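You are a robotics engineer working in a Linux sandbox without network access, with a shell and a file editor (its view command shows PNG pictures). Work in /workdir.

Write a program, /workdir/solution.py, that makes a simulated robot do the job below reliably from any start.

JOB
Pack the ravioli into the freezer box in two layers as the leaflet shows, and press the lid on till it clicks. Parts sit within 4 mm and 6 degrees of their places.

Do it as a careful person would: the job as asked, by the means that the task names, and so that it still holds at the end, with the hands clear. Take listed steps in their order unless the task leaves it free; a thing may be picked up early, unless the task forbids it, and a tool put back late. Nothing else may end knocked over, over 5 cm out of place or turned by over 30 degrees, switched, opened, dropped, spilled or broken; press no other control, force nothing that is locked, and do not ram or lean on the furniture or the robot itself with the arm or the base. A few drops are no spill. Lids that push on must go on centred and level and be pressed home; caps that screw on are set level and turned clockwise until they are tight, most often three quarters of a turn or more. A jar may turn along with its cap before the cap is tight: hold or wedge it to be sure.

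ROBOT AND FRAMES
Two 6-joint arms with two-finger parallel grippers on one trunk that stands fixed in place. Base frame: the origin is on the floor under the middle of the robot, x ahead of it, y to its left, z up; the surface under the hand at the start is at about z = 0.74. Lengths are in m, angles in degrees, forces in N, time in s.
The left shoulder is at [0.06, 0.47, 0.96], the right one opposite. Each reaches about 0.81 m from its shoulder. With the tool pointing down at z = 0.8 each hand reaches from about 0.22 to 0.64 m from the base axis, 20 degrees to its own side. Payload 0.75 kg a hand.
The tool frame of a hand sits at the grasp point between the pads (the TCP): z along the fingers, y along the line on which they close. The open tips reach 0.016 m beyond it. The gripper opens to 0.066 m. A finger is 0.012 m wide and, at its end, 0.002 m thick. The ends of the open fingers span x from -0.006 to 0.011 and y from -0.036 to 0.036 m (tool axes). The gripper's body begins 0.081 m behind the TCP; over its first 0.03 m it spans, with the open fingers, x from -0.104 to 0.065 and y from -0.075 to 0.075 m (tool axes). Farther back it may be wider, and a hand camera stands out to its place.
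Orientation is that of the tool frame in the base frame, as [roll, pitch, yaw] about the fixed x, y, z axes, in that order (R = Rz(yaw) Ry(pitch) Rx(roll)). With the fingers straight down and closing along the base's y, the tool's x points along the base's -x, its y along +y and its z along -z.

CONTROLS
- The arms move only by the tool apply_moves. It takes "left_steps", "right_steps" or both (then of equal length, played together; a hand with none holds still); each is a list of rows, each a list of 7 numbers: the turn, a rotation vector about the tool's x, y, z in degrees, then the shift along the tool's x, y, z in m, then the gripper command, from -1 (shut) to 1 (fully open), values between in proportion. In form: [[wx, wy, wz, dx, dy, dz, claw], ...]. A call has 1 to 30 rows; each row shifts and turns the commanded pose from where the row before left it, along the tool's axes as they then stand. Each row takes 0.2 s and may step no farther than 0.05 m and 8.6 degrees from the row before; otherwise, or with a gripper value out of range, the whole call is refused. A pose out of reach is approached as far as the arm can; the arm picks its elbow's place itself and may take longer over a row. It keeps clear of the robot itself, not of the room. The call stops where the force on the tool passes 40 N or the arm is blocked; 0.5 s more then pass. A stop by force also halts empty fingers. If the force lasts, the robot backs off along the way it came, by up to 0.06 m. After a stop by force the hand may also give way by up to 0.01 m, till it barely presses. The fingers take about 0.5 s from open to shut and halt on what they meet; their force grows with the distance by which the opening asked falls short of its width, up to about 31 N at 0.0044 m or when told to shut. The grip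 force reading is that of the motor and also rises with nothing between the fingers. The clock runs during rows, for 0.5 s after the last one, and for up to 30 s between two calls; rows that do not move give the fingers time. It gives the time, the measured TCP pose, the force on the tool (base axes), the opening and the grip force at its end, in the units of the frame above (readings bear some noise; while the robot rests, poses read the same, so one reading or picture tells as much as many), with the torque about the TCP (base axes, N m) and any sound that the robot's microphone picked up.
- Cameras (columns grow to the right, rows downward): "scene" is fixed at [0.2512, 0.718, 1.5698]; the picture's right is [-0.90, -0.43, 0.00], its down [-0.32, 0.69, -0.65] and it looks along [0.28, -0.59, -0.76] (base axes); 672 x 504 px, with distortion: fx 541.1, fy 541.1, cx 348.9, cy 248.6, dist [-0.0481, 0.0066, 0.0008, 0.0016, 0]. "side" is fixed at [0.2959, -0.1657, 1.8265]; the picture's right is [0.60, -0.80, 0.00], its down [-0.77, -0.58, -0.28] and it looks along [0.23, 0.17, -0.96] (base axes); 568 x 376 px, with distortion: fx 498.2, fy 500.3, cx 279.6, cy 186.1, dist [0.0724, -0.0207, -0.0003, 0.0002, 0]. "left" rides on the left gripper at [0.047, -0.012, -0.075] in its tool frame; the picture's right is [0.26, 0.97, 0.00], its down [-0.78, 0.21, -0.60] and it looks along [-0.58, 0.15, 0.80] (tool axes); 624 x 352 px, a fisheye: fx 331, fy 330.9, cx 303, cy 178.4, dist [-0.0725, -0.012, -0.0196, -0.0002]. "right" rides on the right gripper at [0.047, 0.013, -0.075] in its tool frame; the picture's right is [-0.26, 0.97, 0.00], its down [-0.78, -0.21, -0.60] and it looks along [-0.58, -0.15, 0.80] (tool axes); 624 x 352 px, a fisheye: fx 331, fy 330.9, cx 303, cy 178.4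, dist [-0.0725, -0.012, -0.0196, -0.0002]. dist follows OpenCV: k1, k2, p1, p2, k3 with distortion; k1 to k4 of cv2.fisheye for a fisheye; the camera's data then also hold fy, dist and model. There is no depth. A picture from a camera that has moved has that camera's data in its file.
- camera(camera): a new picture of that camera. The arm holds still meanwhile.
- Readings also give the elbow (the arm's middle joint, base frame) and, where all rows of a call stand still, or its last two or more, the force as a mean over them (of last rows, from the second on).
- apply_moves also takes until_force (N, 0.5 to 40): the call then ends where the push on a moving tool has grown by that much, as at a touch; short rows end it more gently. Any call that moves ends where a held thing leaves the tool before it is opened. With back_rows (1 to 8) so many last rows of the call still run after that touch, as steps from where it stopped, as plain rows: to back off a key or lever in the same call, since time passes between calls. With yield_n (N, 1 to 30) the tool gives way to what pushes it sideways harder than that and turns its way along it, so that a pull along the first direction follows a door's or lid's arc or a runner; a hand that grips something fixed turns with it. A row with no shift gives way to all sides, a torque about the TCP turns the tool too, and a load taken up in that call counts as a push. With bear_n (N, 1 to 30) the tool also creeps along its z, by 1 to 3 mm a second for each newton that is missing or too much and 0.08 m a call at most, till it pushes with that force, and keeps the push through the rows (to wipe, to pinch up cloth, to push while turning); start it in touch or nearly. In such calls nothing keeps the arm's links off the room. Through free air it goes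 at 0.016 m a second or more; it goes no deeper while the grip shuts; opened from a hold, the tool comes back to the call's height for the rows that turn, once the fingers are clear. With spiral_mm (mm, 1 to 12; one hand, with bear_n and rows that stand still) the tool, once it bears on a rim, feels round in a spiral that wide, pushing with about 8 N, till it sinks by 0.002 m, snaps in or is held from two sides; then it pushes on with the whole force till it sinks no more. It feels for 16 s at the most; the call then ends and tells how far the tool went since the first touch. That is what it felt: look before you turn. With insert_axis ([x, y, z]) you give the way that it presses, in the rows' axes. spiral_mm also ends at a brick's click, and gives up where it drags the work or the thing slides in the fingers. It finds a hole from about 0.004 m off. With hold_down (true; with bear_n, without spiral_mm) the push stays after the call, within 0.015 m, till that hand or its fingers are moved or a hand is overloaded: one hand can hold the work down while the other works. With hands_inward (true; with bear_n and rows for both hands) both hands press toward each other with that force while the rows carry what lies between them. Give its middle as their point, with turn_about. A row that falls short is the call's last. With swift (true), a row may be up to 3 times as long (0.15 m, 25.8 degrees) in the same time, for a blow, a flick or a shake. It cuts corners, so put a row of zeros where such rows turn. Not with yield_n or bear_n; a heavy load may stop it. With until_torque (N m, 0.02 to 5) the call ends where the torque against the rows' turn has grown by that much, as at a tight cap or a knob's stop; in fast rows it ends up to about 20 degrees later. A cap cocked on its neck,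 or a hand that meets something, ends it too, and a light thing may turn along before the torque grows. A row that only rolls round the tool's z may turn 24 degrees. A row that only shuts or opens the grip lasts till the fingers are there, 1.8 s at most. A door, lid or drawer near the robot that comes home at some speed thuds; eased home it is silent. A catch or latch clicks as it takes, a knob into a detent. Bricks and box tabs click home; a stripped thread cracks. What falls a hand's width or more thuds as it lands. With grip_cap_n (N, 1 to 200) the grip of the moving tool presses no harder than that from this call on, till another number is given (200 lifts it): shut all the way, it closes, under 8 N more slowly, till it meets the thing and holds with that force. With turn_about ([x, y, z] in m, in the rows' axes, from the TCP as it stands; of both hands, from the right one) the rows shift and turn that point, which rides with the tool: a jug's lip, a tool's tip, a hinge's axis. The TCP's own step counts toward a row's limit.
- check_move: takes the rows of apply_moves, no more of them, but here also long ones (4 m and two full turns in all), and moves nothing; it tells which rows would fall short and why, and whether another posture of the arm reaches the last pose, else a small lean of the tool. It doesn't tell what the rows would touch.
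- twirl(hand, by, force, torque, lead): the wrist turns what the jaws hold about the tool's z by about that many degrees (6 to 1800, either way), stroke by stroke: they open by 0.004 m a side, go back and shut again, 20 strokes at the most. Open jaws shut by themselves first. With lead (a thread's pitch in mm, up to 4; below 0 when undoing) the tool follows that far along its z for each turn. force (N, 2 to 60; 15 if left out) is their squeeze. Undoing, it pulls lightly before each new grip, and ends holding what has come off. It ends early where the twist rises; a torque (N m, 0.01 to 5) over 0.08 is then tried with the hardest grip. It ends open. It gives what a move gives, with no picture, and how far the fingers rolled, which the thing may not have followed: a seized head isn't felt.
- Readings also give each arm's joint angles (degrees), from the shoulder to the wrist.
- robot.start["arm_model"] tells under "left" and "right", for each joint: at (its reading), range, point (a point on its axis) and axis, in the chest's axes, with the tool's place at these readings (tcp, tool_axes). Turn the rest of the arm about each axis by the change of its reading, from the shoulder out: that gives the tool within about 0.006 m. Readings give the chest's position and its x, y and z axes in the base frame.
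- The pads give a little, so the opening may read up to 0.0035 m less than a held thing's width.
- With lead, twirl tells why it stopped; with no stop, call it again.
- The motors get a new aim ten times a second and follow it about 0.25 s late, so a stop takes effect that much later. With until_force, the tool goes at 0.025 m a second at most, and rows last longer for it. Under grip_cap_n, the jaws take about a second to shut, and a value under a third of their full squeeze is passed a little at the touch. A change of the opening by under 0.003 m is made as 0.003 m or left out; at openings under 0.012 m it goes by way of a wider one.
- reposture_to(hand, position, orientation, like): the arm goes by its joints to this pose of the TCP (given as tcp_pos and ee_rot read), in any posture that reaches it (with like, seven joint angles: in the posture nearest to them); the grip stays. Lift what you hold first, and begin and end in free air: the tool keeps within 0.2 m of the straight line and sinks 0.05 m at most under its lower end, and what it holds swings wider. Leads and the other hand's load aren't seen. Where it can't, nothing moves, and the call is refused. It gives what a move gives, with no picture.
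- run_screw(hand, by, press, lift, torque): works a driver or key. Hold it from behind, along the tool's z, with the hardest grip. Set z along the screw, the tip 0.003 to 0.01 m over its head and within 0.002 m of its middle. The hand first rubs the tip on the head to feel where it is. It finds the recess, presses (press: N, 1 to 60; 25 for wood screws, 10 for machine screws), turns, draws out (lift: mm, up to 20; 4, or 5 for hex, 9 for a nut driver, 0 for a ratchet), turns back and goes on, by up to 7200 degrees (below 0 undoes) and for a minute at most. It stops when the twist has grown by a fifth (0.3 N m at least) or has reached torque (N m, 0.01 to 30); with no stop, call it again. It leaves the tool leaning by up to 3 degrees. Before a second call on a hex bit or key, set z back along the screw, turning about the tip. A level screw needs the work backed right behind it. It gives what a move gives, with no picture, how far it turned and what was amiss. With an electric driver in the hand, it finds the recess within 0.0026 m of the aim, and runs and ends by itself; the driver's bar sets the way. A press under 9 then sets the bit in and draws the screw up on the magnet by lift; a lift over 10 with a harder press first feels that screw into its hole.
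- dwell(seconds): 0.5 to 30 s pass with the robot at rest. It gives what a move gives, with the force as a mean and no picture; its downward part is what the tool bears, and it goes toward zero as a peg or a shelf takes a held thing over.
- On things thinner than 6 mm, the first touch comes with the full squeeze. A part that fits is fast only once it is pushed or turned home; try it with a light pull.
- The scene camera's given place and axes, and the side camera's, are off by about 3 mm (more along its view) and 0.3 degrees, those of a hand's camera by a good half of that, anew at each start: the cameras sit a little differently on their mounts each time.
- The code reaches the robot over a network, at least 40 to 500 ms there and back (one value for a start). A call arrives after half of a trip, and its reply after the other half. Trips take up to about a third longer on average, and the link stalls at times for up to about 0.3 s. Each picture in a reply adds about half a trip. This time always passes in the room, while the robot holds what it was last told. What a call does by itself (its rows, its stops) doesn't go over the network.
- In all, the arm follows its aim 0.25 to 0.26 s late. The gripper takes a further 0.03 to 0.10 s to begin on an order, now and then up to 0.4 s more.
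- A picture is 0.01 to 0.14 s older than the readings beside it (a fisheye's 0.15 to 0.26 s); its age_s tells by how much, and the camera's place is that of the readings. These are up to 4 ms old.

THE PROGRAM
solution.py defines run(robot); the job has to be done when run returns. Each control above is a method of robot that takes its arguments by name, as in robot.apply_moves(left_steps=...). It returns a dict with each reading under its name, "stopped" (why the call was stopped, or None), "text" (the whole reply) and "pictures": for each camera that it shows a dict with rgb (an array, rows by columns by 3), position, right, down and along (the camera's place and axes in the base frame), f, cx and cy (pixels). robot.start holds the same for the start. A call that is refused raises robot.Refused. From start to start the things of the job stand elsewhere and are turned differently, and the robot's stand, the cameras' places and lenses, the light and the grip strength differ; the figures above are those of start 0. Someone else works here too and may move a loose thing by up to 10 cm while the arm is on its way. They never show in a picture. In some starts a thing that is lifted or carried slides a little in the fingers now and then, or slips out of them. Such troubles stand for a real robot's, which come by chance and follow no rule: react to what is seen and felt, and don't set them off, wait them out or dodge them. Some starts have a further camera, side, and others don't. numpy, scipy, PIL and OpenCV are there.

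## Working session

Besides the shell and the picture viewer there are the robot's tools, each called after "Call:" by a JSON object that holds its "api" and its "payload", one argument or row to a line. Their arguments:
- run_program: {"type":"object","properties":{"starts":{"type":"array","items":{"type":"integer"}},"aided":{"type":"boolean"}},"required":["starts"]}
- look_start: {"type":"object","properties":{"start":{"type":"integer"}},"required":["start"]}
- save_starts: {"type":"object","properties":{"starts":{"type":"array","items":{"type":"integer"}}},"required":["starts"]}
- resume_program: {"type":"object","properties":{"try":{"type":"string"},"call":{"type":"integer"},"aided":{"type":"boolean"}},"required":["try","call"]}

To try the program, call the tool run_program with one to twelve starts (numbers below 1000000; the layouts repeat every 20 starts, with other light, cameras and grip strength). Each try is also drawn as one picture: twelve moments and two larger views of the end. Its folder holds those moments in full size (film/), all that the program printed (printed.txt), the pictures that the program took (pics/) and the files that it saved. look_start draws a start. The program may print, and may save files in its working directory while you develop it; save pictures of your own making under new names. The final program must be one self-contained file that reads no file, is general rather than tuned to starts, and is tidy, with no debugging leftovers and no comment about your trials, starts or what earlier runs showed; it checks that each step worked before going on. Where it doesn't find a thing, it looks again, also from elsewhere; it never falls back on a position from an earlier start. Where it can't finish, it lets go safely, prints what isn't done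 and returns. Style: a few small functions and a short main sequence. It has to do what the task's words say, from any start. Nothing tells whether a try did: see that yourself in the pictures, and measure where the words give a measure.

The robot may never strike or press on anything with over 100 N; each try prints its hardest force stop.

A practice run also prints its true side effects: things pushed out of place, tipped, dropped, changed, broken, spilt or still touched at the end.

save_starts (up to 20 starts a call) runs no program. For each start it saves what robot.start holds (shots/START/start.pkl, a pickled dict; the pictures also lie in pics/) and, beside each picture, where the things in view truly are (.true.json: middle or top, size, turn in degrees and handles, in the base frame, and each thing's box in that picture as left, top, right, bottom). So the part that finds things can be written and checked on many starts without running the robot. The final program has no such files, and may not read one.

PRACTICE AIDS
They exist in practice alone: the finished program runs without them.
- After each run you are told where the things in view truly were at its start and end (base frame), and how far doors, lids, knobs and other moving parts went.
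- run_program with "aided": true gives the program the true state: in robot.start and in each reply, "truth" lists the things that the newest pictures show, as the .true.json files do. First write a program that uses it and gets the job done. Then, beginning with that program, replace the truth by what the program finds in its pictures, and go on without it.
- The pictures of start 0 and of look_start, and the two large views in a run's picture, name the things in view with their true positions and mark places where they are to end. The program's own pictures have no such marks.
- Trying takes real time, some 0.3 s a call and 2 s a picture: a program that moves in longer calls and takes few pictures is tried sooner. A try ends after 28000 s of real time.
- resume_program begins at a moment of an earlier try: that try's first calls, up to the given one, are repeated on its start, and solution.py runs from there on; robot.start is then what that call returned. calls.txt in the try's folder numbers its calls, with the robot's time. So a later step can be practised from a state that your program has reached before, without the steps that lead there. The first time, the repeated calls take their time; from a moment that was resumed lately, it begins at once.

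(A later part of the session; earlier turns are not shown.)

```bash
cd /workdir && cat mk.sh && cat src/a_geo.py src/b_vis.py
```

```text
#!/bin/sh
cd /workdir; cat src/a_geo.py src/b_vis.py src/c_arm.py src/d_skill.py src/e_job.py src/f_main.py "$@" dev.py > solution.py; python3 -m py_compile solution.py
import time
from collections import namedtuple
from contextlib import suppress
from itertools import chain, islice, product

import cv2
import numpy as np
from numpy.linalg import inv, norm
from scipy.linalg import block_diag
from scipy.optimize import least_squares
from scipy.spatial.transform import Rotation

UP = np.array([0.0, 0.0, 1.0])


# ---------------------------------------------------------------- geometry

def turn(vector):
    """Rotation matrix of a rotation vector (radians)."""
    return cv2.Rodrigues(np.asarray(vector, float))[0]


def rotvec(R):
    return Rotation.from_matrix(R).as_rotvec()


def frame(place=(0, 0, 0), yaw=0.0, R=None):
    T = np.eye(4)
    T[:3, :3] = turn(UP * np.radians(yaw)) if R is None else R
    T[:3, 3] = place
    return T


def apply(T, points):
    return np.asarray(points) @ T[:3, :3].T + T[:3, 3]


def wrap(angle, period=360):
    return (angle + period / 2) % period - period / 2


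def bearing(vector):
    return np.degrees(np.arctan2(vector[1], vector[0]))


def yaw_of(T):
    return bearing(T[:3, 0])


def raised(T, height):
    return frame(UP * height) @ T


def upright(T):
    return frame(T[:3, 3], yaw_of(T))


def nudged(T, change):
    """A pose after a small change: three numbers of shift, then three of turn about its own origin."""
    return frame(T[:3, 3] + change[:3], R=turn(change[3:]) @ T[:3, :3])


def lever(offset):
    """Carries a small change over to a point at this offset."""
    return np.block([[np.eye(3), np.cross(offset, np.eye(3))], [np.zeros((3, 3)), np.eye(3)]])


def doubt(shift, turning):
    """Covariance of a small change, from its spreads along the axes (mm) and about them (degrees)."""
    return np.diag(np.r_[np.ones(3) * shift / 1000, np.ones(3) * np.radians(turning)] ** 2)


def hand_at(tip, heading, lean=0.0):
    """Pose of the fingertips pointing down; the camera looks towards the heading, as do leaning fingers."""
    R = turn(UP * np.radians(heading)) @ turn([0, -np.radians(lean), 0]) @ np.diag([-1.0, 1.0, -1.0])
    return frame(tip, R=R)


def heading_of(T):
    return bearing(T[:3, 1]) - 90


# ---------------------------------------------------------------- shapes of the things (mm)

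TABLE_Z, BOARD_Z = 0.740, 0.752


def slab(length, width, levels, radius=0.0, at=(0, 0)):
    """Corners of a block with rounded upright edges; levels lists (height, inset)."""
    angle = np.radians(np.add.outer([0, 90, 180, 270], [0, 30, 60, 90]).ravel())
    signs = np.repeat([[1, 1], [-1, 1], [-1, -1], [1, -1]], 4, axis=0)
    rings = []
    for z, inset in levels:
        r = max(radius - inset, 0)
        ring = signs * (np.array([length, width]) / 2 - inset - r) + r * np.c_[np.cos(angle), np.sin(angle)]
        rings.append(np.c_[ring + at, np.full(16, z)])
    return np.unique(np.vstack(rings).round(6), axis=0) / 1000


def turned(*profile):
    """Points of a round body; the profile lists (radius, height)."""
    angle = np.linspace(0, 2 * np.pi, 32, endpoint=False)
    return np.vstack([np.c_[r * np.cos(angle), r * np.sin(angle), np.full(32, z)] for r, z in profile]) / 1000


class Shape:
    """A thing as convex parts of one colour, and how thick it is where the fingers hold it.

    Its frame is at the middle of its foot, with x along its length.
    """

    def __init__(self, name, colour, hold, *parts, mouth=None):
        self.name, self.colour, self.hold, self.parts, self.mouth = name, colour, hold / 1000, parts, mouth
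        self.size = np.ptp(np.vstack(parts), axis=0)
        self.round, self.thin, self.broad = self.size[0] < 0.05, self.size[1] < 0.01, self.size[1] > 0.1


BOARD = Shape("board", "wood", 0, slab(320, 880, [(-12, 0), (0, 0)], 10))
BOX = Shape("box", "white", 2.5, slab(192, 132, [(0, 0), (54, 0)], 6), mouth=slab(187, 127, [(54, 0)], 3.5))
SHELF = Shape("shelf", "white", 4, slab(183, 123, [(0, 0), (12, 0)], 3), slab(60, 4, [(0, 0), (26, 0)]))
LID = Shape("lid", "blue", 14, slab(199, 139, [(0, 0), (7, 0), (9, 1), (10, 3)], 7), slab(70, 14, [(10, 0), (25, 0)], 2))
LONG = Shape("long divider", "blue", 3, slab(184, 3, [(0, 0), (22, 0)]))
SHORT = Shape("short divider", "blue", 3, slab(124, 3, [(0, 0), (22, 0)]))
RAVIOLI = {colour: Shape(colour + " raviolo", colour, 33, turned((22.3, 0), (22.3, 2)),
                         turned((16.7, 2), (16.7, 9), (15.6, 12), (13, 14.8), (8, 16.6), (1, 17)))
           for colour in ("orange", "pink", "green")}


def silhouette(points, eye):
    """Corners of a convex part's outline as seen from the eye, and the outward normals of its sides."""
    rays = (points - eye) / norm(points - eye, axis=1, keepdims=True)
    ahead = rays.mean(0) / norm(rays.mean(0))
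    flat = rays @ np.linalg.svd(ahead[None])[2][1:].T / np.maximum(rays @ ahead, 0.02)[:, None]
    corners = points[cv2.convexHull(flat.astype(np.float32), returnPoints=False)[:, 0]]
    normals = np.cross(corners - eye, np.roll(corners, -1, 0) - eye)
    normals /= norm(normals, axis=1, keepdims=True) + 1e-15
    return corners, normals * -np.sign((normals @ ahead).sum())


def outline(parts, pose, eye, spacing):
    """Evenly spaced points on a thing's outline, with their outward normals."""
    hulls, found = [silhouette(apply(pose, part), eye) for part in parts], []
    for corners, normals in hulls:
        sides = np.roll(corners, -1, 0) - corners
        run = np.r_[0, np.cumsum(norm(sides, axis=1) + 1e-12)]
        along = np.arange(spacing / 2, run[-1], spacing)
        k = np.searchsorted(run, along) - 1
        points = corners[k] + sides[k] * ((along - run[k]) / np.diff(run)[k])[:, None]
        free = np.ones(len(points), bool)
        for other, planes in hulls:
            free &= other is corners or ((points - eye) @ planes.T).max(1) > 0.0008
        found.append(np.c_[points, normals[k]][free])
    return np.hsplit(np.vstack(found), 2)


# ---------------------------------------------------------------- seeing

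CUES = {  # weights of log red, green and blue, and the range that tells the colour from its surroundings
    "wood": ((1, 0, -1), -0.03, 0.4), "white": ((-1.8, 0, 1.8), -0.6, 0.3), "light": ((0.2, 0.3, 0.3), -0.8, 1),
    "blue": ((-0.6, 0, 0.6), 0.03, 1), "cool": ((-0.8, 0, 0.8), -1, 1), "orange": ((0.8, 0, -0.8), 0.38, 1),
    "pink": ((0.6, -0.95, 0.35), 0.05, 1), "green": ((-0.7, 1.3, -0.6), 0.1, 1)}


def camera_pose(picture):
    return frame(picture["position"], R=turn(rotvec(np.array([picture[k] for k in ("right", "down", "along")]).T)))


class View:
    """A picture and the pose that it was taken from. The robot's own dark parts count as unseen."""

    def __init__(self, picture, pose=None):
        self.picture, self.pose = picture, camera_pose(picture) if pose is None else pose
        self.rgb = cv2.GaussianBlur(picture["rgb"].astype(np.float32), (0, 0), 0.8)
        self.log = np.log(self.rgb + 12)
        bright = self.rgb.max(2)
        white = np.median(self.log[self.rgb.min(2) >= np.percentile(self.rgb.min(2), 90)], axis=0)
        self.log -= white
        dark = (bright < 0.4 * np.percentile(bright, 90)) & (np.ptp(self.log, axis=2) < 0.4)
        dark = cv2.morphologyEx(dark.astype(np.uint8), cv2.MORPH_OPEN, np.ones((7, 7), np.uint8))
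        self.unseen = cv2.dilate(dark, np.ones((7, 7), np.uint8)) > 0
        self.cues = {}

    @property
    def eye(self):
        return self.pose[:3, 3]

    def project(self, points):
        x, y, z = np.moveaxis((points - self.eye) @ self.pose[:3, :3], -1, 0)
        pic, r = self.picture, np.hypot(x, y) + 1e-12
        angle, d = np.arctan2(r, z), pic["dist"]
        if pic["model"] == "fisheye":
            k = angle * np.polyval([*d[::-1], 1], np.minimum(angle, 1.15) ** 2) / r
        else:
            plain = np.tan(np.minimum(angle, 1.0))
            k = plain * np.polyval([d[1], d[0], 1], plain ** 2) / r
        return np.stack([x * k * pic["f"] + pic["cx"], y * k * pic["fy"] + pic["cy"]], -1)

    def cover(self, parts, pose):
        """The pixels that convex parts at this pose cover, with a margin."""
        cover = np.zeros(self.unseen.shape, np.uint8)
        for part in parts:
            cv2.fillPoly(cover, [self.project(outline([part], pose, self.eye, 0.002)[0]).round().astype(np.int32)], 1)
        return cv2.dilate(cover, np.ones((13, 13), np.uint8)) > 0

    def hide(self, shape, pose):
        self.unseen, self.cues = self.unseen | self.cover(shape.parts, pose), {}

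    def sample(self, colour, pixels):
        """How much of a colour there is at these pixels; nan where they are unseen."""
        if colour not in self.cues:
            weights, low, high = CUES[colour]
            cue = (np.exp(self.log) if colour == "cool" else self.log) @ weights
            cue = np.minimum(cue, 0.8 - cue) if colour == "white" else cue  # white is neither warm nor blue
            self.cues[colour] = np.where(self.unseen, np.nan, np.clip(cue, low, high)).astype(np.float32)
        return cv2.remap(self.cues[colour], pixels.astype(np.float32), None, cv2.INTER_LINEAR, borderValue=np.nan)


def candidates(view, shape, around, span, turns=range(-90, 90, 6), cell=0.004):
    """Level poses within the span (x, y) of a pose, best first, where the outline has colour contrast."""
    half, rim = np.ceil(np.array(span) / cell).astype(int), int(norm(shape.size) / 2 / cell) + 4
    grid = np.stack(np.meshgrid(*[np.arange(-n - rim, n + rim + 1, 0.5) * cell for n in half], [0], indexing="ij"), -1)
    layers, scores, turns = {}, [], [0] if shape.round else turns

    def window(height, offset):
        if height not in layers:
            layers[height] = cv2.pyrDown(view.sample(shape.colour, view.project(apply(around, grid[:, :, 0] + UP * height))))
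        i, j = np.round(offset[:2] / cell).astype(int) + rim
        return layers[height][i:i + 2 * half[0] + 1, j:j + 2 * half[1] + 1]

    for yaw in turns:
        points, normals = outline(shape.parts, frame(yaw=yaw), apply(inv(around), view.eye), norm(shape.size) / 24)
        steps = normals * 1.2 * cell / norm(normals[:, :2], axis=1, keepdims=True)
        contrast = np.array([window(z, p - step) - window(z, p + step)
                             for p, step, z in zip(points, steps, np.round(points[:, 2] / 0.006) * 0.006)])
        seen = np.isfinite(contrast).sum(0)
        scores.append(np.nansum(np.clip(contrast, -0.1, 0.15), 0) / (0.15 * (seen + 0.3 * len(points))))
    scores = np.array(scores)
    while scores.max() > 0.15:
        k, i, j = np.unravel_index(scores.argmax(), scores.shape)
        yield around @ frame([*(([i, j] - half) * cell), 0], turns[k])
        scores[max(k - 3, 0):k + 4, max(i - 6, 0):i + 7, max(j - 6, 0):j + 7] = 0


def edges(view, shape, pose, reach):
    """Outline points, their normals in the picture, and the edge strength at offsets along these normals."""
    points, normals = outline(shape.parts, pose, view.eye, min(0.004, norm(shape.size) / 40))
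    outer = len(points)
    if shape.mouth is not None:
        inner, outward = outline([shape.mouth], pose, view.eye, 0.004)
        points, normals = np.r_[points, inner], np.r_[normals, -outward]
    pixels = view.project(points)
    tangents = view.project(points + 1e-4 * np.cross(normals, points - view.eye)) - pixels
    across = tangents[:, ::-1] * (1, -1) / norm(tangents, axis=1, keepdims=True)
    across *= np.sign(((view.project(points + 1e-4 * normals) - pixels) * across).sum(1))[:, None]
    offsets = np.arange(-reach - 1, reach + 1.1, 0.5)
    lines = pixels[:, None] + offsets[:, None] * across[:, None]

    def fall(cue):
        values = view.sample(cue, lines)
        return values[:, :-4] - values[:, 4:]

    drop = fall(shape.colour)
    if shape.colour == "white":  # a white rim also shows by being lighter than what lies beside it
        lighter = np.maximum(2 * fall("light"), 0) * (apply(inv(pose), points)[:, 2:] > 0.011)
        drop = np.r_[(drop + lighter)[:outer], 1.5 * lighter[outer:]]
    if shape.colour == "blue":  # blur shifts a dark edge on the log scale, but not on the plain one
        shade = np.exp(-1.25 * np.nan_to_num(view.sample("light", lines)).mean(1, keepdims=True))
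        drop = np.where(cv2.dilate(np.nan_to_num(drop), np.ones((1, 13))) > 0.04, shade * fall("cool"), drop)
    strength = np.maximum(cv2.blur(np.nan_to_num(drop), (1, 3)) - 0.035, 0) ** 2
    strength /= strength.max(1, keepdims=True) + 0.004
    return points, across, strength, np.isfinite(drop[:, 2 * reach])


Fit = namedtuple("Fit", "pose share change doubt")


def fit(view, shape, guess, prior):
    """Draw the outline onto the picture's edges, as far as the guess's covariance (prior) allows.

    Gives the pose, the share of the outline that agrees, the change from the guess and its covariance.
    """
    change, firmness = np.zeros(6), inv(prior)
    for width in (12, 8, 5, 3, 2, 1.5):
        pose, reach = nudged(guess, change), int(2 * width + 1)
        points, across, strength, seen = edges(view, shape, pose, reach)
        offsets = np.arange(-reach, reach + 0.1, 0.5)
        moved = [view.project(apply(nudged(pose, nudge) @ inv(pose), points)) for nudge in np.eye(6) * 1e-5]
        slopes = ((np.array(moved) - view.project(points)) * across).sum(2).T / 1e-5
        step = np.zeros(6)
        for _ in range(4):
            pull = strength * np.exp(-0.5 * ((offsets - (slopes @ step)[:, None]) / width) ** 2)
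            gaps, best = pull @ offsets / (pull.sum(1) + 1e-9), pull.max(1)
            weights = best / (best + 0.15) * 25 / ((seen.sum() + 20) * (0.5 + width ** 2))
            left = inv(slopes.T * weights @ slopes + firmness)
            step = left @ (slopes.T * weights @ gaps - firmness @ change)
        change = change + step
    agree = seen & (best > 0.3) & (abs(gaps - slopes @ step) < 1.2)
    return Fit(nudged(guess, change), agree.sum() / (0.75 * seen.sum() + 0.25 * len(seen)), change, left)
```

```bash
cd /workdir && cat src/c_arm.py src/d_skill.py
```

```text
# ---------------------------------------------------------------- arms

TIP = frame((0.0035, 0, 0.016))     # middle of the fingertips in the tool frame
WRIST = (-0.0035, 0, -0.216)        # the wrist, seen from the fingertips
REACH = 0.597                       # from shoulder to wrist
OPEN = 0.066
CLEAR_Z = 0.855                     # fingertips this high pass over everything on the board
JOINTS = [0, 1, 3, 4, 5, 6]         # those of the seven readings that move
PLAY = np.radians([0.18, 1.6, 1.0, 0.42, 0.55, 0.3])  # dead band of each joint, from its friction
ERRORS = block_diag(np.diag(np.radians([0.8, 0.6, 0.6, 1.8, 1.8, 2.2]) ** 2), doubt(1.2, 0.3))


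class Trouble(Exception):
    """An attempt at a step has failed."""


class Arm:
    """One arm. Its poses are those of the fingertips.

    The offsets of its six joints and of its tool are learnt from every view, by a Kalman filter whose
    covariance also covers the poses of the box and of the part at hand.
    """

    def __init__(self, robot, side, board):
        self.robot, self.side, self.board = robot, side, board
        model, chest = robot.start["arm_model"][side], np.array(robot.start["chest position"])
        self.zero = np.radians(model["at"])[JOINTS]
        self.points = np.array(model["point"])[JOINTS] + chest
        self.axes = [axis / norm(axis) for axis in np.array(model["axis"])[JOINTS]]
        self.tool = frame(model["tcp"] + chest, R=turn(rotvec(np.array(model["tool_axes"]).T)))
        self.shoulder = self.points[1]
        self.errors, self.covariance = np.zeros(12), block_diag(ERRORS, np.zeros((12, 12)))
        self.slack, self.claw, self.heard = np.zeros(6), 1.0, ""
        self.load = self.held = None  # the thing in the fingers, and its pose seen from them
        self.take(robot.start)
        self.mount, self.mount_errors = inv(self.forward(self.joints)[0]) @ camera_pose(robot.start["pictures"][side]), []

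    def take(self, reply):
        self.reply, self.heard = reply, self.heard + (reply.get("heard") or "")
        R = Rotation.from_euler("xyz", reply[self.side + "_ee_rot"], degrees=True).as_matrix()
        self.width, self.push = reply[self.side + "_width"], reply[self.side + "_force"][2]
        self.joints = self.solve(frame(reply[self.side + "_tcp_pos"], R=R), np.radians(reply[self.side + "_joint angles"])[JOINTS])

    @property
    def fingers(self):
        return nudged(np.eye(4), self.errors[6:]) @ TIP

    @property
    def pose(self):
        return self.forward(self.joints + self.errors[:6])[0] @ self.fingers

    @property
    def blinkered(self):
        """Whether a broad load leaves the camera only a view to the side."""
        return bool(self.load) and self.load.shape.broad

    def slopes(self, point):
        """How a point that rides with the hand changes with each of the arm's offsets."""
        T, jacobian = self.forward(self.joints + self.errors[:6])
        return lever(point - T[:3, 3]) @ np.c_[jacobian, block_diag(T[:3, :3], T[:3, :3])]

    def forward(self, joints):
        T, lines = np.eye(4), []
        for axis, point, angle in zip(self.axes, self.points, joints - self.zero):
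            lines.append((T[:3, :3] @ axis, apply(T, point)))
            R = turn(axis * angle)
            T = T @ frame(point - R @ point, R=R)
        T = T @ self.tool
        axes, points = np.moveaxis(np.array(lines), 1, 0)
        return T, np.c_[np.cross(axes, T[:3, 3] - points), axes].T

    def solve(self, goal, joints):
        for _ in range(5):
            T, jacobian = self.forward(joints)
            error = np.r_[goal[:3, 3] - T[:3, 3], rotvec(goal[:3, :3] @ T[:3, :3].T)]
            joints = joints + np.linalg.solve(jacobian, error)
        return joints

    def stretch(self, pose):
        """The way from shoulder to wrist for this pose."""
        return apply(pose, WRIST) - self.shoulder

    def twist(self, pose):
        """The roll of the wrist for this pose, in degrees."""
        return wrap(heading_of(pose) - bearing(self.stretch(pose)))

    def bend(self, pose):
        """The angle by which the fingers point below the line of the forearm for this pose, in degrees."""
        stretch = self.stretch(pose)
        dip = np.arccos(min(norm(stretch) / (REACH + 0.009), 1)) - np.arcsin(stretch[2] / norm(stretch))
        return np.degrees(np.arcsin(-np.r_[np.sin(dip) * stretch[:2] / norm(stretch[:2]), np.cos(dip)] @ pose[:3, 2]))

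    def strain(self, *poses):
        """0 where the poses are easy; over 1 where one is too far, or has the wrist too twisted or too straight."""
        return max(max((norm(self.stretch(pose)) - REACH + 0.05) / 0.045, (abs(self.twist(pose)) - 130) / 31,
                       (25 - self.bend(pose)) / 22, 0) for pose in poses)

    def path(self, start, goal, speed):
        """An eased straight path, a pose a row, that turns the wrist the way round that it can go."""
        swing = self.twist(goal) - self.twist(start) + wrap(bearing(self.stretch(goal)) - bearing(self.stretch(start)))
        tilt = rotvec(start[:3, :3].T @ turn(UP * np.radians(-swing)) @ goal[:3, :3])
        way = goal[:3, 3] - start[:3, 3]
        rows = max(norm(way) / (0.2 * speed), (abs(swing) + np.degrees(norm(tilt))) / min(5.0, 50 * speed))
        count = np.arange(1, rows + (1.6 if rows > 1 else 1.01))
        steps = np.minimum(np.minimum(count, count[::-1]), 2.5)
        for t in np.cumsum(steps) / steps.sum():
            pose = frame(start[:3, 3] + t * way, R=turn(UP * np.radians(t * swing)) @ start[:3, :3] @ turn(t * tilt))
            stretch = self.stretch(pose)
            yield frame(stretch * min(0, REACH / norm(stretch) - 1)) @ pose

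    def send(self, rows, **options):
        for k in range(0, len(rows), 30):
            steps = [[float(v) for v in (*row, self.claw)] for row in rows[k:k + 30]]
            try:
                self.take(self.robot.apply_moves(**{self.side + "_steps": steps}, **options))
            except self.robot.Refused as refusal:
                raise Trouble(f"a move was refused: {refusal}") from refusal
            if self.load and (self.width < 0.4 * self.load.shape.hold or "left the tool" in (self.reply["stopped"] or "")):
                self.load.dropped = True
                raise Trouble(f"the {self.unload().shape.name} slipped out of the fingers")
            if self.reply["stopped"] and not options:
                raise Trouble(f"the {self.side} arm met something")

    def unload(self):
        thing, self.load = self.load, None
        thing.put(self.pose @ self.held)
        thing.span = min(thing.span, 0.06)
        return thing

    def move(self, *goals, speed=0.13, gain=1.0, **options):
        """Go through the poses; a joint that reverses is given its dead band on top. Gives the joints' overshoot."""
        rows, start, joints = [], self.pose, self.joints
        aim = self.forward(joints + self.slack * PLAY / 2)[0]
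        for goal in goals:
            for pose in self.path(start, goal, speed):
                change = gain * (self.solve(pose @ inv(self.fingers), joints + self.errors[:6]) - self.errors[:6] - joints)
                joints, self.slack = joints + change, np.clip(self.slack + 22 * change / PLAY, -1, 1)
                step = inv(aim) @ (aim := self.forward(joints + self.slack * PLAY / 2)[0])
                rows.append(np.r_[np.degrees(rotvec(step[:3, :3])), step[:3, 3]])
            start = goal
        self.send(rows, **options)
        return self.joints - joints

    def travel(self, goal):
        """Go to a pose, over the top of everything unless it is close by."""
        ends = [self.pose, goal]
        if norm((goal - self.pose)[:2, 3]) < 0.025 and abs(self.twist(goal) - self.twist(self.pose)) < 20:
            ends = []
        self.move(*[raised(T, CLEAR_Z - T[2, 3]) for T in ends if T[2, 3] < CLEAR_Z], goal)

    def miss(self, goal):
        """How far the hand is from a pose: height counts less, and a degree as much as 1.5 mm."""
        pose = self.pose
        return max(norm((goal - pose)[:3, 3] * (1, 1, 0.6)), 0.085 * norm(rotvec(pose[:3, :3].T @ goal[:3, :3])))

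    def ease(self, goal, within=0.0009, tries=10):
        """Go slowly to a pose, and correct what the soft joints have left, a little less strictly each time."""
        self.move(goal, speed=0.04)
        for k in range(tries):
            if self.push > 12:
                raise Trouble(f"something holds the {self.side} hand up")
            if self.miss(goal) > within + 0.00008 * k:
                overshoot = self.move(goal, gain=0.85)
                self.slack = np.clip(self.slack - 2 * overshoot / PLAY, -1, 1)

    def grip(self, opening, **options):
        self.claw = 2 * opening / OPEN - 1 if opening < OPEN - 0.005 else 1
        self.send(np.zeros((2, 6)), **options)

    def view(self):
        time.sleep(0.3)  # a picture is older than its readings, so the arm must have been at rest
        picture = self.robot.camera(camera=self.side)["pictures"][self.side]
        self.joints = self.solve(camera_pose(picture) @ inv(self.mount), self.joints)
        self.covariance[:12, :12] += 0.0003 * ERRORS
        if self.width > OPEN - 0.001:
            self.mount_errors += mount_error(View(picture, self.mount), self.width)
        view = hand_view(picture, frame(np.median(self.mount_errors or [(0, 0, 0)], axis=0)) @ self.mount, self.width)
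        view.pose = self.pose @ inv(TIP) @ view.pose
        return view


def hand_view(picture, mount, width):
    """A view in the tool frame. Dark patches count as unseen only at the fingers and the lens's rim."""
    view = View(picture, mount)
    finger = np.array([*product((-3, 11), (-1, 3), [17]), *product((-48, 36), (-1, 85), [-64])]) / 1000 + (0, width / 2, 0)
    rows, columns = np.indices(view.unseen.shape)
    rim = np.hypot(columns - picture["cx"], rows - picture["cy"]) > 0.9 * picture["f"]
    view.unseen &= rim | view.cover([finger, finger * (1, -1, 1)], np.eye(4))
    return view


def mount_error(view, width):
    """How far the camera sits off its place, from the open fingertips in a view in the tool frame; [] if unclear."""
    corners, tips = np.array([(0.0085, -width / 2, 0.016), (0.0085, width / 2, 0.016)]), []
    for corner, pixel in zip(corners, view.project(corners)):
        outward = view.project(corner + np.array([3, -3 * np.sign(corner[1]), 10]) * 1e-4) - pixel
        patch = cv2.getRectSubPix(view.rgb.max(2), (45, 45), tuple(pixel))
        dark, light = np.percentile(patch, [3, 50])
        spots = np.argwhere(patch < dark + 0.35 * (light - dark))[:, ::-1] - 22
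        if light < 2 * dark or not len(spots):
            return []
        tips.append(pixel + spots[np.argsort(spots @ outward)[-3:]].mean(0) + 0.7 * outward / norm(outward))
    found = least_squares(lambda error: (view.project(corners - error) - tips).ravel(), np.zeros(3), method="lm")
    return [found.x] if found.cost < 3 and norm(found.x @ view.pose[:3, :3] / (0.006, 0.006, 0.014)) < 1 else []


# ---------------------------------------------------------------- finding, taking and setting down

TOLERANCE = 0.0035  # the most that a part may be seen off its place


class Thing:
    """A thing of the job, with the pose where an arm has seen it last, and how far from there to search."""

    def __init__(self, arm, shape, pose, span=0.15):
        self.arm, self.shape, self.span, self.failed_grasps, self.dropped = arm, shape, span, [], False
        self.slot = np.s_[12:18] if shape is BOX else np.s_[18:24]
        self.put(pose)

    def floor(self, pose):
        return BOARD_Z if inset(self.arm, pose) > 0 else TABLE_Z

    def lies_flat(self, pose):
        return not self.dropped and inset(self.arm, pose) > (0.03 if self.shape.round else 0)

    def may_be_at(self, pose):
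        return True

    def put(self, pose, arm=None):
        """Note that the thing is now about here, and which arm is to see to it."""
        self.arm, self.seen, self.vagueness = arm or self.arm, False, np.inf
        self.pose, self.arm.covariance = self.afresh(pose)

    def afresh(self, pose):
        """The resting pose and the filter's covariance if the thing has newly come about here."""
        flat, covariance = self.lies_flat(pose), self.arm.covariance.copy()
        covariance[self.slot] = covariance[:, self.slot] = 0
        tilt = 0.15 if flat else 12 if self.shape.round else 3
        covariance[self.slot, self.slot] = doubt((12, 12, 0.6 if flat else 6), (tilt, tilt, 5))
        return frame((*pose[:2, 3], self.floor(pose)), yaw_of(pose)), covariance

    def shaken(self):
        """The filter's covariance if the thing has been bumped."""
        covariance = self.arm.covariance.copy()
        covariance[self.slot, self.slot] += doubt((4, 4, 2), (8, 8, 2)) if self.shape.round else doubt((4, 4, 0), (0, 0, 2))
        return covariance

    def spot(self, view, span, turns):
        """Measure the thing where it was, or else within the span. Tells whether it is seen."""
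        arm, tries, unsure = self.arm, [], 0 if self.seen else 0.12
        others = filter(self.may_be_at, candidates(view, self.shape, self.afresh(self.pose)[0], span, turns))
        for guess, covariance, handicap in chain([(self.pose, arm.covariance, unsure), (self.pose, self.shaken(), unsure + 0.06)],
                                                 ((*self.afresh(other), 0.15) for other in islice(others, 8))):
            slopes = np.c_[-arm.slopes(guess[:3, 3]), np.eye(24)[self.slot, 12:]]
            prior = slopes @ covariance @ slopes.T + (doubt(2.5, 0.8) if arm.blinkered else doubt(0.3, 0.2))
            found = fit(view, self.shape, guess, prior)
            likely = found.change[:3] @ inv(prior[:3, :3]) @ found.change[:3] < 16 and self.may_be_at(found.pose)
            if likely and found.share > 0.28 + 2.2 * handicap and norm((found.pose - self.pose)[:2, 3]) < 1.3 * span[0]:
                gain = covariance @ slopes.T @ inv(prior)
                tries.append((found.share - handicap, guess, gain @ found.change, np.trace(found.doubt[:2, :2]) ** 0.5,
                              covariance - gain @ (prior - found.doubt) @ gain.T))
                if tries[-1][0] > 0.72:
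                    break
        if tries:
            _, guess, change, self.vagueness, arm.covariance = max(tries, key=lambda entry: entry[0])
            self.pose, self.seen, arm.errors = nudged(guess, change[self.slot]), True, arm.errors + change[:12]
        return bool(tries)


class Part(Thing):
    """A thing that has its place in or on the box."""

    def __init__(self, shape, pose, box, place, span=0.13):
        self.box, self.place, self.packed = box, place, False
        self.tolerance = 0.0017 if shape.round else TOLERANCE
        super().__init__(box.arm, shape, pose, span)

    def inside(self, pose):
        return (abs(apply(inv(self.box.pose), pose[:3, 3])) < BOX.size / 2)[:2].all()

    def floor(self, pose):
        return self.box.pose[2, 3] + self.place[2, 3] if self.inside(pose) else super().floor(pose)

    def lies_flat(self, pose):
        """A divider may stick in its guides."""
        return super().lies_flat(pose) and not (self.shape.thin and self.inside(pose))

    def may_be_at(self, pose):
        """What lies elsewhere in the box is packed already."""
        return not self.inside(pose) or gap(self.shape, pose, self.pose) < 0.028

    def is_home(self):
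        off = inv(self.box.pose @ self.place) @ self.pose
        note("misfit", self.shape.name, show(off))
        shift = off[:2, 3] * (0.5 if self.shape.thin else 1, 1)  # the guides hide a divider's ends
        askew = not self.shape.round and abs(wrap(yaw_of(off), 180)) > 4
        return norm(shift) < self.tolerance and abs(off[2, 3]) < 0.003 and norm(off[:2, 2]) < 0.07 and not askew


def gap(shape, pose, other):
    """How far the corners of a thing lie apart between two poses."""
    corners = np.zeros((1, 3)) if shape.round else shape.parts[0]
    return norm(apply(pose, corners) - apply(other, corners), axis=1).max()


def find_board(robot):
    """The board's pose from the first pictures, or else from new ones; None if no camera shows it."""
    for again, name in product((False, True), ("scene", "side", "left", "right")):
        if name in robot.start["pictures"]:
            reply = robot.camera(camera=name) if again else robot.start
            view, tilt = View(reply["pictures"][name]), 3 if name in ("left", "right") else 0.3
            guesses = candidates(view, BOARD, frame((0.47, 0, BOARD_Z)), (0.2, 0.3), range(-21, 22, 3), 0.008)
            fits = [fit(view, BOARD, guess, doubt((20, 20, 4), (tilt, tilt, 3))) for guess in islice(guesses, 4)]
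            if fits and (best := max(fits, key=lambda found: found.share)).share > 0.5:
                return frame((*best.pose[:2, 3], BOARD_Z), yaw_of(best.pose))
    return None


def inset(arm, pose):
    """How far a place lies inside the edge of the board."""
    return (BOARD.size / 2 - abs(apply(inv(arm.board), pose[:3, 3])))[:2].min()


def look(arm):
    """A view from the hand. What the hand holds is measured in it, and then left out."""
    view = arm.view()
    if arm.load:
        camera, view.pose, reach = view.pose, inv(arm.pose) @ view.pose, lever(arm.held[:3, 3])
        firm, slid = (fit(view, arm.load.shape, arm.held, reach @ spread @ reach.T)
                      for spread in (doubt((0.8, 0.3, 0.6), (0.2, 0.5, 0.2)), doubt((4, 0.5, 4), (0.5, 8, 0.5))))
        arm.held, view.pose = (slid if slid.share > max(firm.share + 0.08, 0.35) else firm).pose, camera
        view.hide(arm.load.shape, arm.pose @ arm.held)
    return view


def look_at(arm, *things):
    """Measure anew things that should still be where they were."""
    view = look(arm)
    for thing in things:
        if not thing.spot(view, 0.55 * thing.shape.size[:2] + 0.01, range(-12, 13, 4)):
            raise Trouble(f"the {thing.shape.name} is not where it was")


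def survey(arm, place, swing=0, distance=0.17):
    """Go where the hand's camera overlooks a place: ahead of it, or beside a broad thing that it holds."""
    aside, line = (-25, (-0.13, 0.26, 0.16)) if arm.blinkered else (0, distance * np.array((-0.42, 0, 0.9)))
    sight = hand_at((0, 0, 0), bearing(place[:3, 3] - arm.shoulder) + aside + swing)
    arm.travel(frame(place[:3, 3] - sight[:3, :3] @ line) @ sight)


def overlook(arm, thing, swing=0, farther=0.0):
    """Survey a thing; a thin one across its length, at its nearer end."""
    place = thing.pose
    if thing.shape.thin:
        place = place @ frame((np.sign(apply(inv(place), arm.shoulder)[0]) * (thing.shape.size[0] / 2 - 0.04), 0, 0))
        swing += np.clip(wrap(yaw_of(place) + 90 - bearing(place[:3, 3] - arm.shoulder), 180), -45, 45)
    survey(arm, place, swing, 0.11 + 0.4 * thing.span + farther)


def find(arm, thing, again=True):
    """Search around where a thing was seen last, from several sides if need be."""
    if again:
        thing.put(thing.pose, arm)
    for swing, farther in ((0, 0), (45, 0.03), (-45, 0.03), (20, 0.1), (-20, 0.1)):
        overlook(arm, thing, swing, farther)
        if thing.spot(look(arm), (thing.span + farther,) * 2, range(-90, 90, 6)) and thing.vagueness < 0.003:
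            thing.span = min(thing.span, 0.15)
            return
    thing.span = 0.3
    raise Trouble(f"the {thing.shape.name} was not found")


def approach(arm, thing, stance):
    """Bring the hand to a stance, given in the thing's frame, till it sees the thing where it expects it."""
    for _ in range(4):
        before = thing.pose
        if arm.strain(upright(before) @ stance) > 1.2:
            raise Trouble(f"the {thing.shape.name} is out of reach")
        arm.travel(upright(before) @ stance)
        look_at(arm, thing)
        if gap(thing.shape, before, thing.pose) < 0.012:
            return
    raise Trouble(f"the {thing.shape.name} could not be located")


def easiest(arm, options):
    """Of (cost, poses, choice) options, the choice that is cheap and whose poses the arm reaches well."""
    def total(option):
        strain = arm.strain(*option[1])
        return option[0] + strain ** 2 + 100 * max(strain - 1, 0)
    return min(options, key=total)[2]


def rib_grasps(height, offsets=(0,), leans=range(-15, 31, 5)):
    """Costs and poses of the hand on an upright rib along the x of a thing."""
    return [(abs(lean) / 20, frame(yaw=end) @ hand_at((offset, 0, height), 0, lean))
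            for offset, end, lean in product(offsets, (0, 180), leans)]


def reaches(arm, thing, grasps):
    return min(arm.strain(upright(thing.pose) @ grasp) for _, grasp in grasps) <= 1


def choose_grasp(arm, thing, grasps, goals=None):
    """A cheap grasp, unlike those that failed, with which the hand also gets the thing to one of the goals."""
    pose = upright(thing.pose)
    return easiest(arm, [(cost + abs(wrap(yaw_of(goal) - yaw_of(pose))) / 180 + sum(norm(grasp - old) < 0.4 for old in thing.failed_grasps),
                          [pose @ grasp, goal @ grasp], grasp) for (cost, grasp), goal in product(grasps, goals or [pose])])


def pick(arm, thing, grasps, goals=None):
    """Close in on a thing, looking twice on the way, and grip it: a raviolo gently, and inside its flange."""
    grasp = choose_grasp(arm, thing, grasps, goals)
    approach(arm, thing, raised(grasp, 0.055))
    if thing.shape.round:
        arm.grip(0.04)
    approach(arm, thing, raised(grasp, 0.018))
    thing.failed_grasps.append(grasp)
    arm.ease(upright(thing.pose) @ grasp, 0.0015, 3)
    arm.grip(0, grip_cap_n=3 if thing.shape.round else 31)
    if not 0.5 * thing.shape.hold < arm.width < thing.shape.hold + 0.002:
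        raise Trouble(f"the {thing.shape.name} was not gripped")
    thing.failed_grasps, thing.dropped = [], False
    off = inv(arm.pose) @ thing.pose @ grasp  # the pads square the thing up, all but this much in their plane
    arm.load, arm.held = thing, frame(off[:3, 3] * (1, 0, 1), R=turn(rotvec(off[:3, :3]) * (0, 1, 0))) @ inv(grasp)
    if thing.shape.round:
        arm.held[1, 3] = 0


def lift(arm):
    arm.move(raised(arm.pose, 0.03), speed=0.04)
    look(arm)


def let_go(arm, room=0.02, rise=0.06):
    """Open by this much, draw the fingers up, and open them fully."""
    if arm.load:
        arm.unload()
    arm.grip(arm.width + room)
    arm.move(raised(arm.pose, rise), speed=0.06)
    arm.grip(OPEN)


def set_down(arm, pose, height=None):
    """Carry the held thing to a free place, high up or at this height."""
    goal = pose @ inv(arm.held)
    if height is None:
        arm.travel(raised(goal, 0.02))
    else:
        arm.move(raised(arm.pose, height), raised(goal, height), speed=0.07)
    arm.move(goal, speed=0.04)
    let_go(arm)
```

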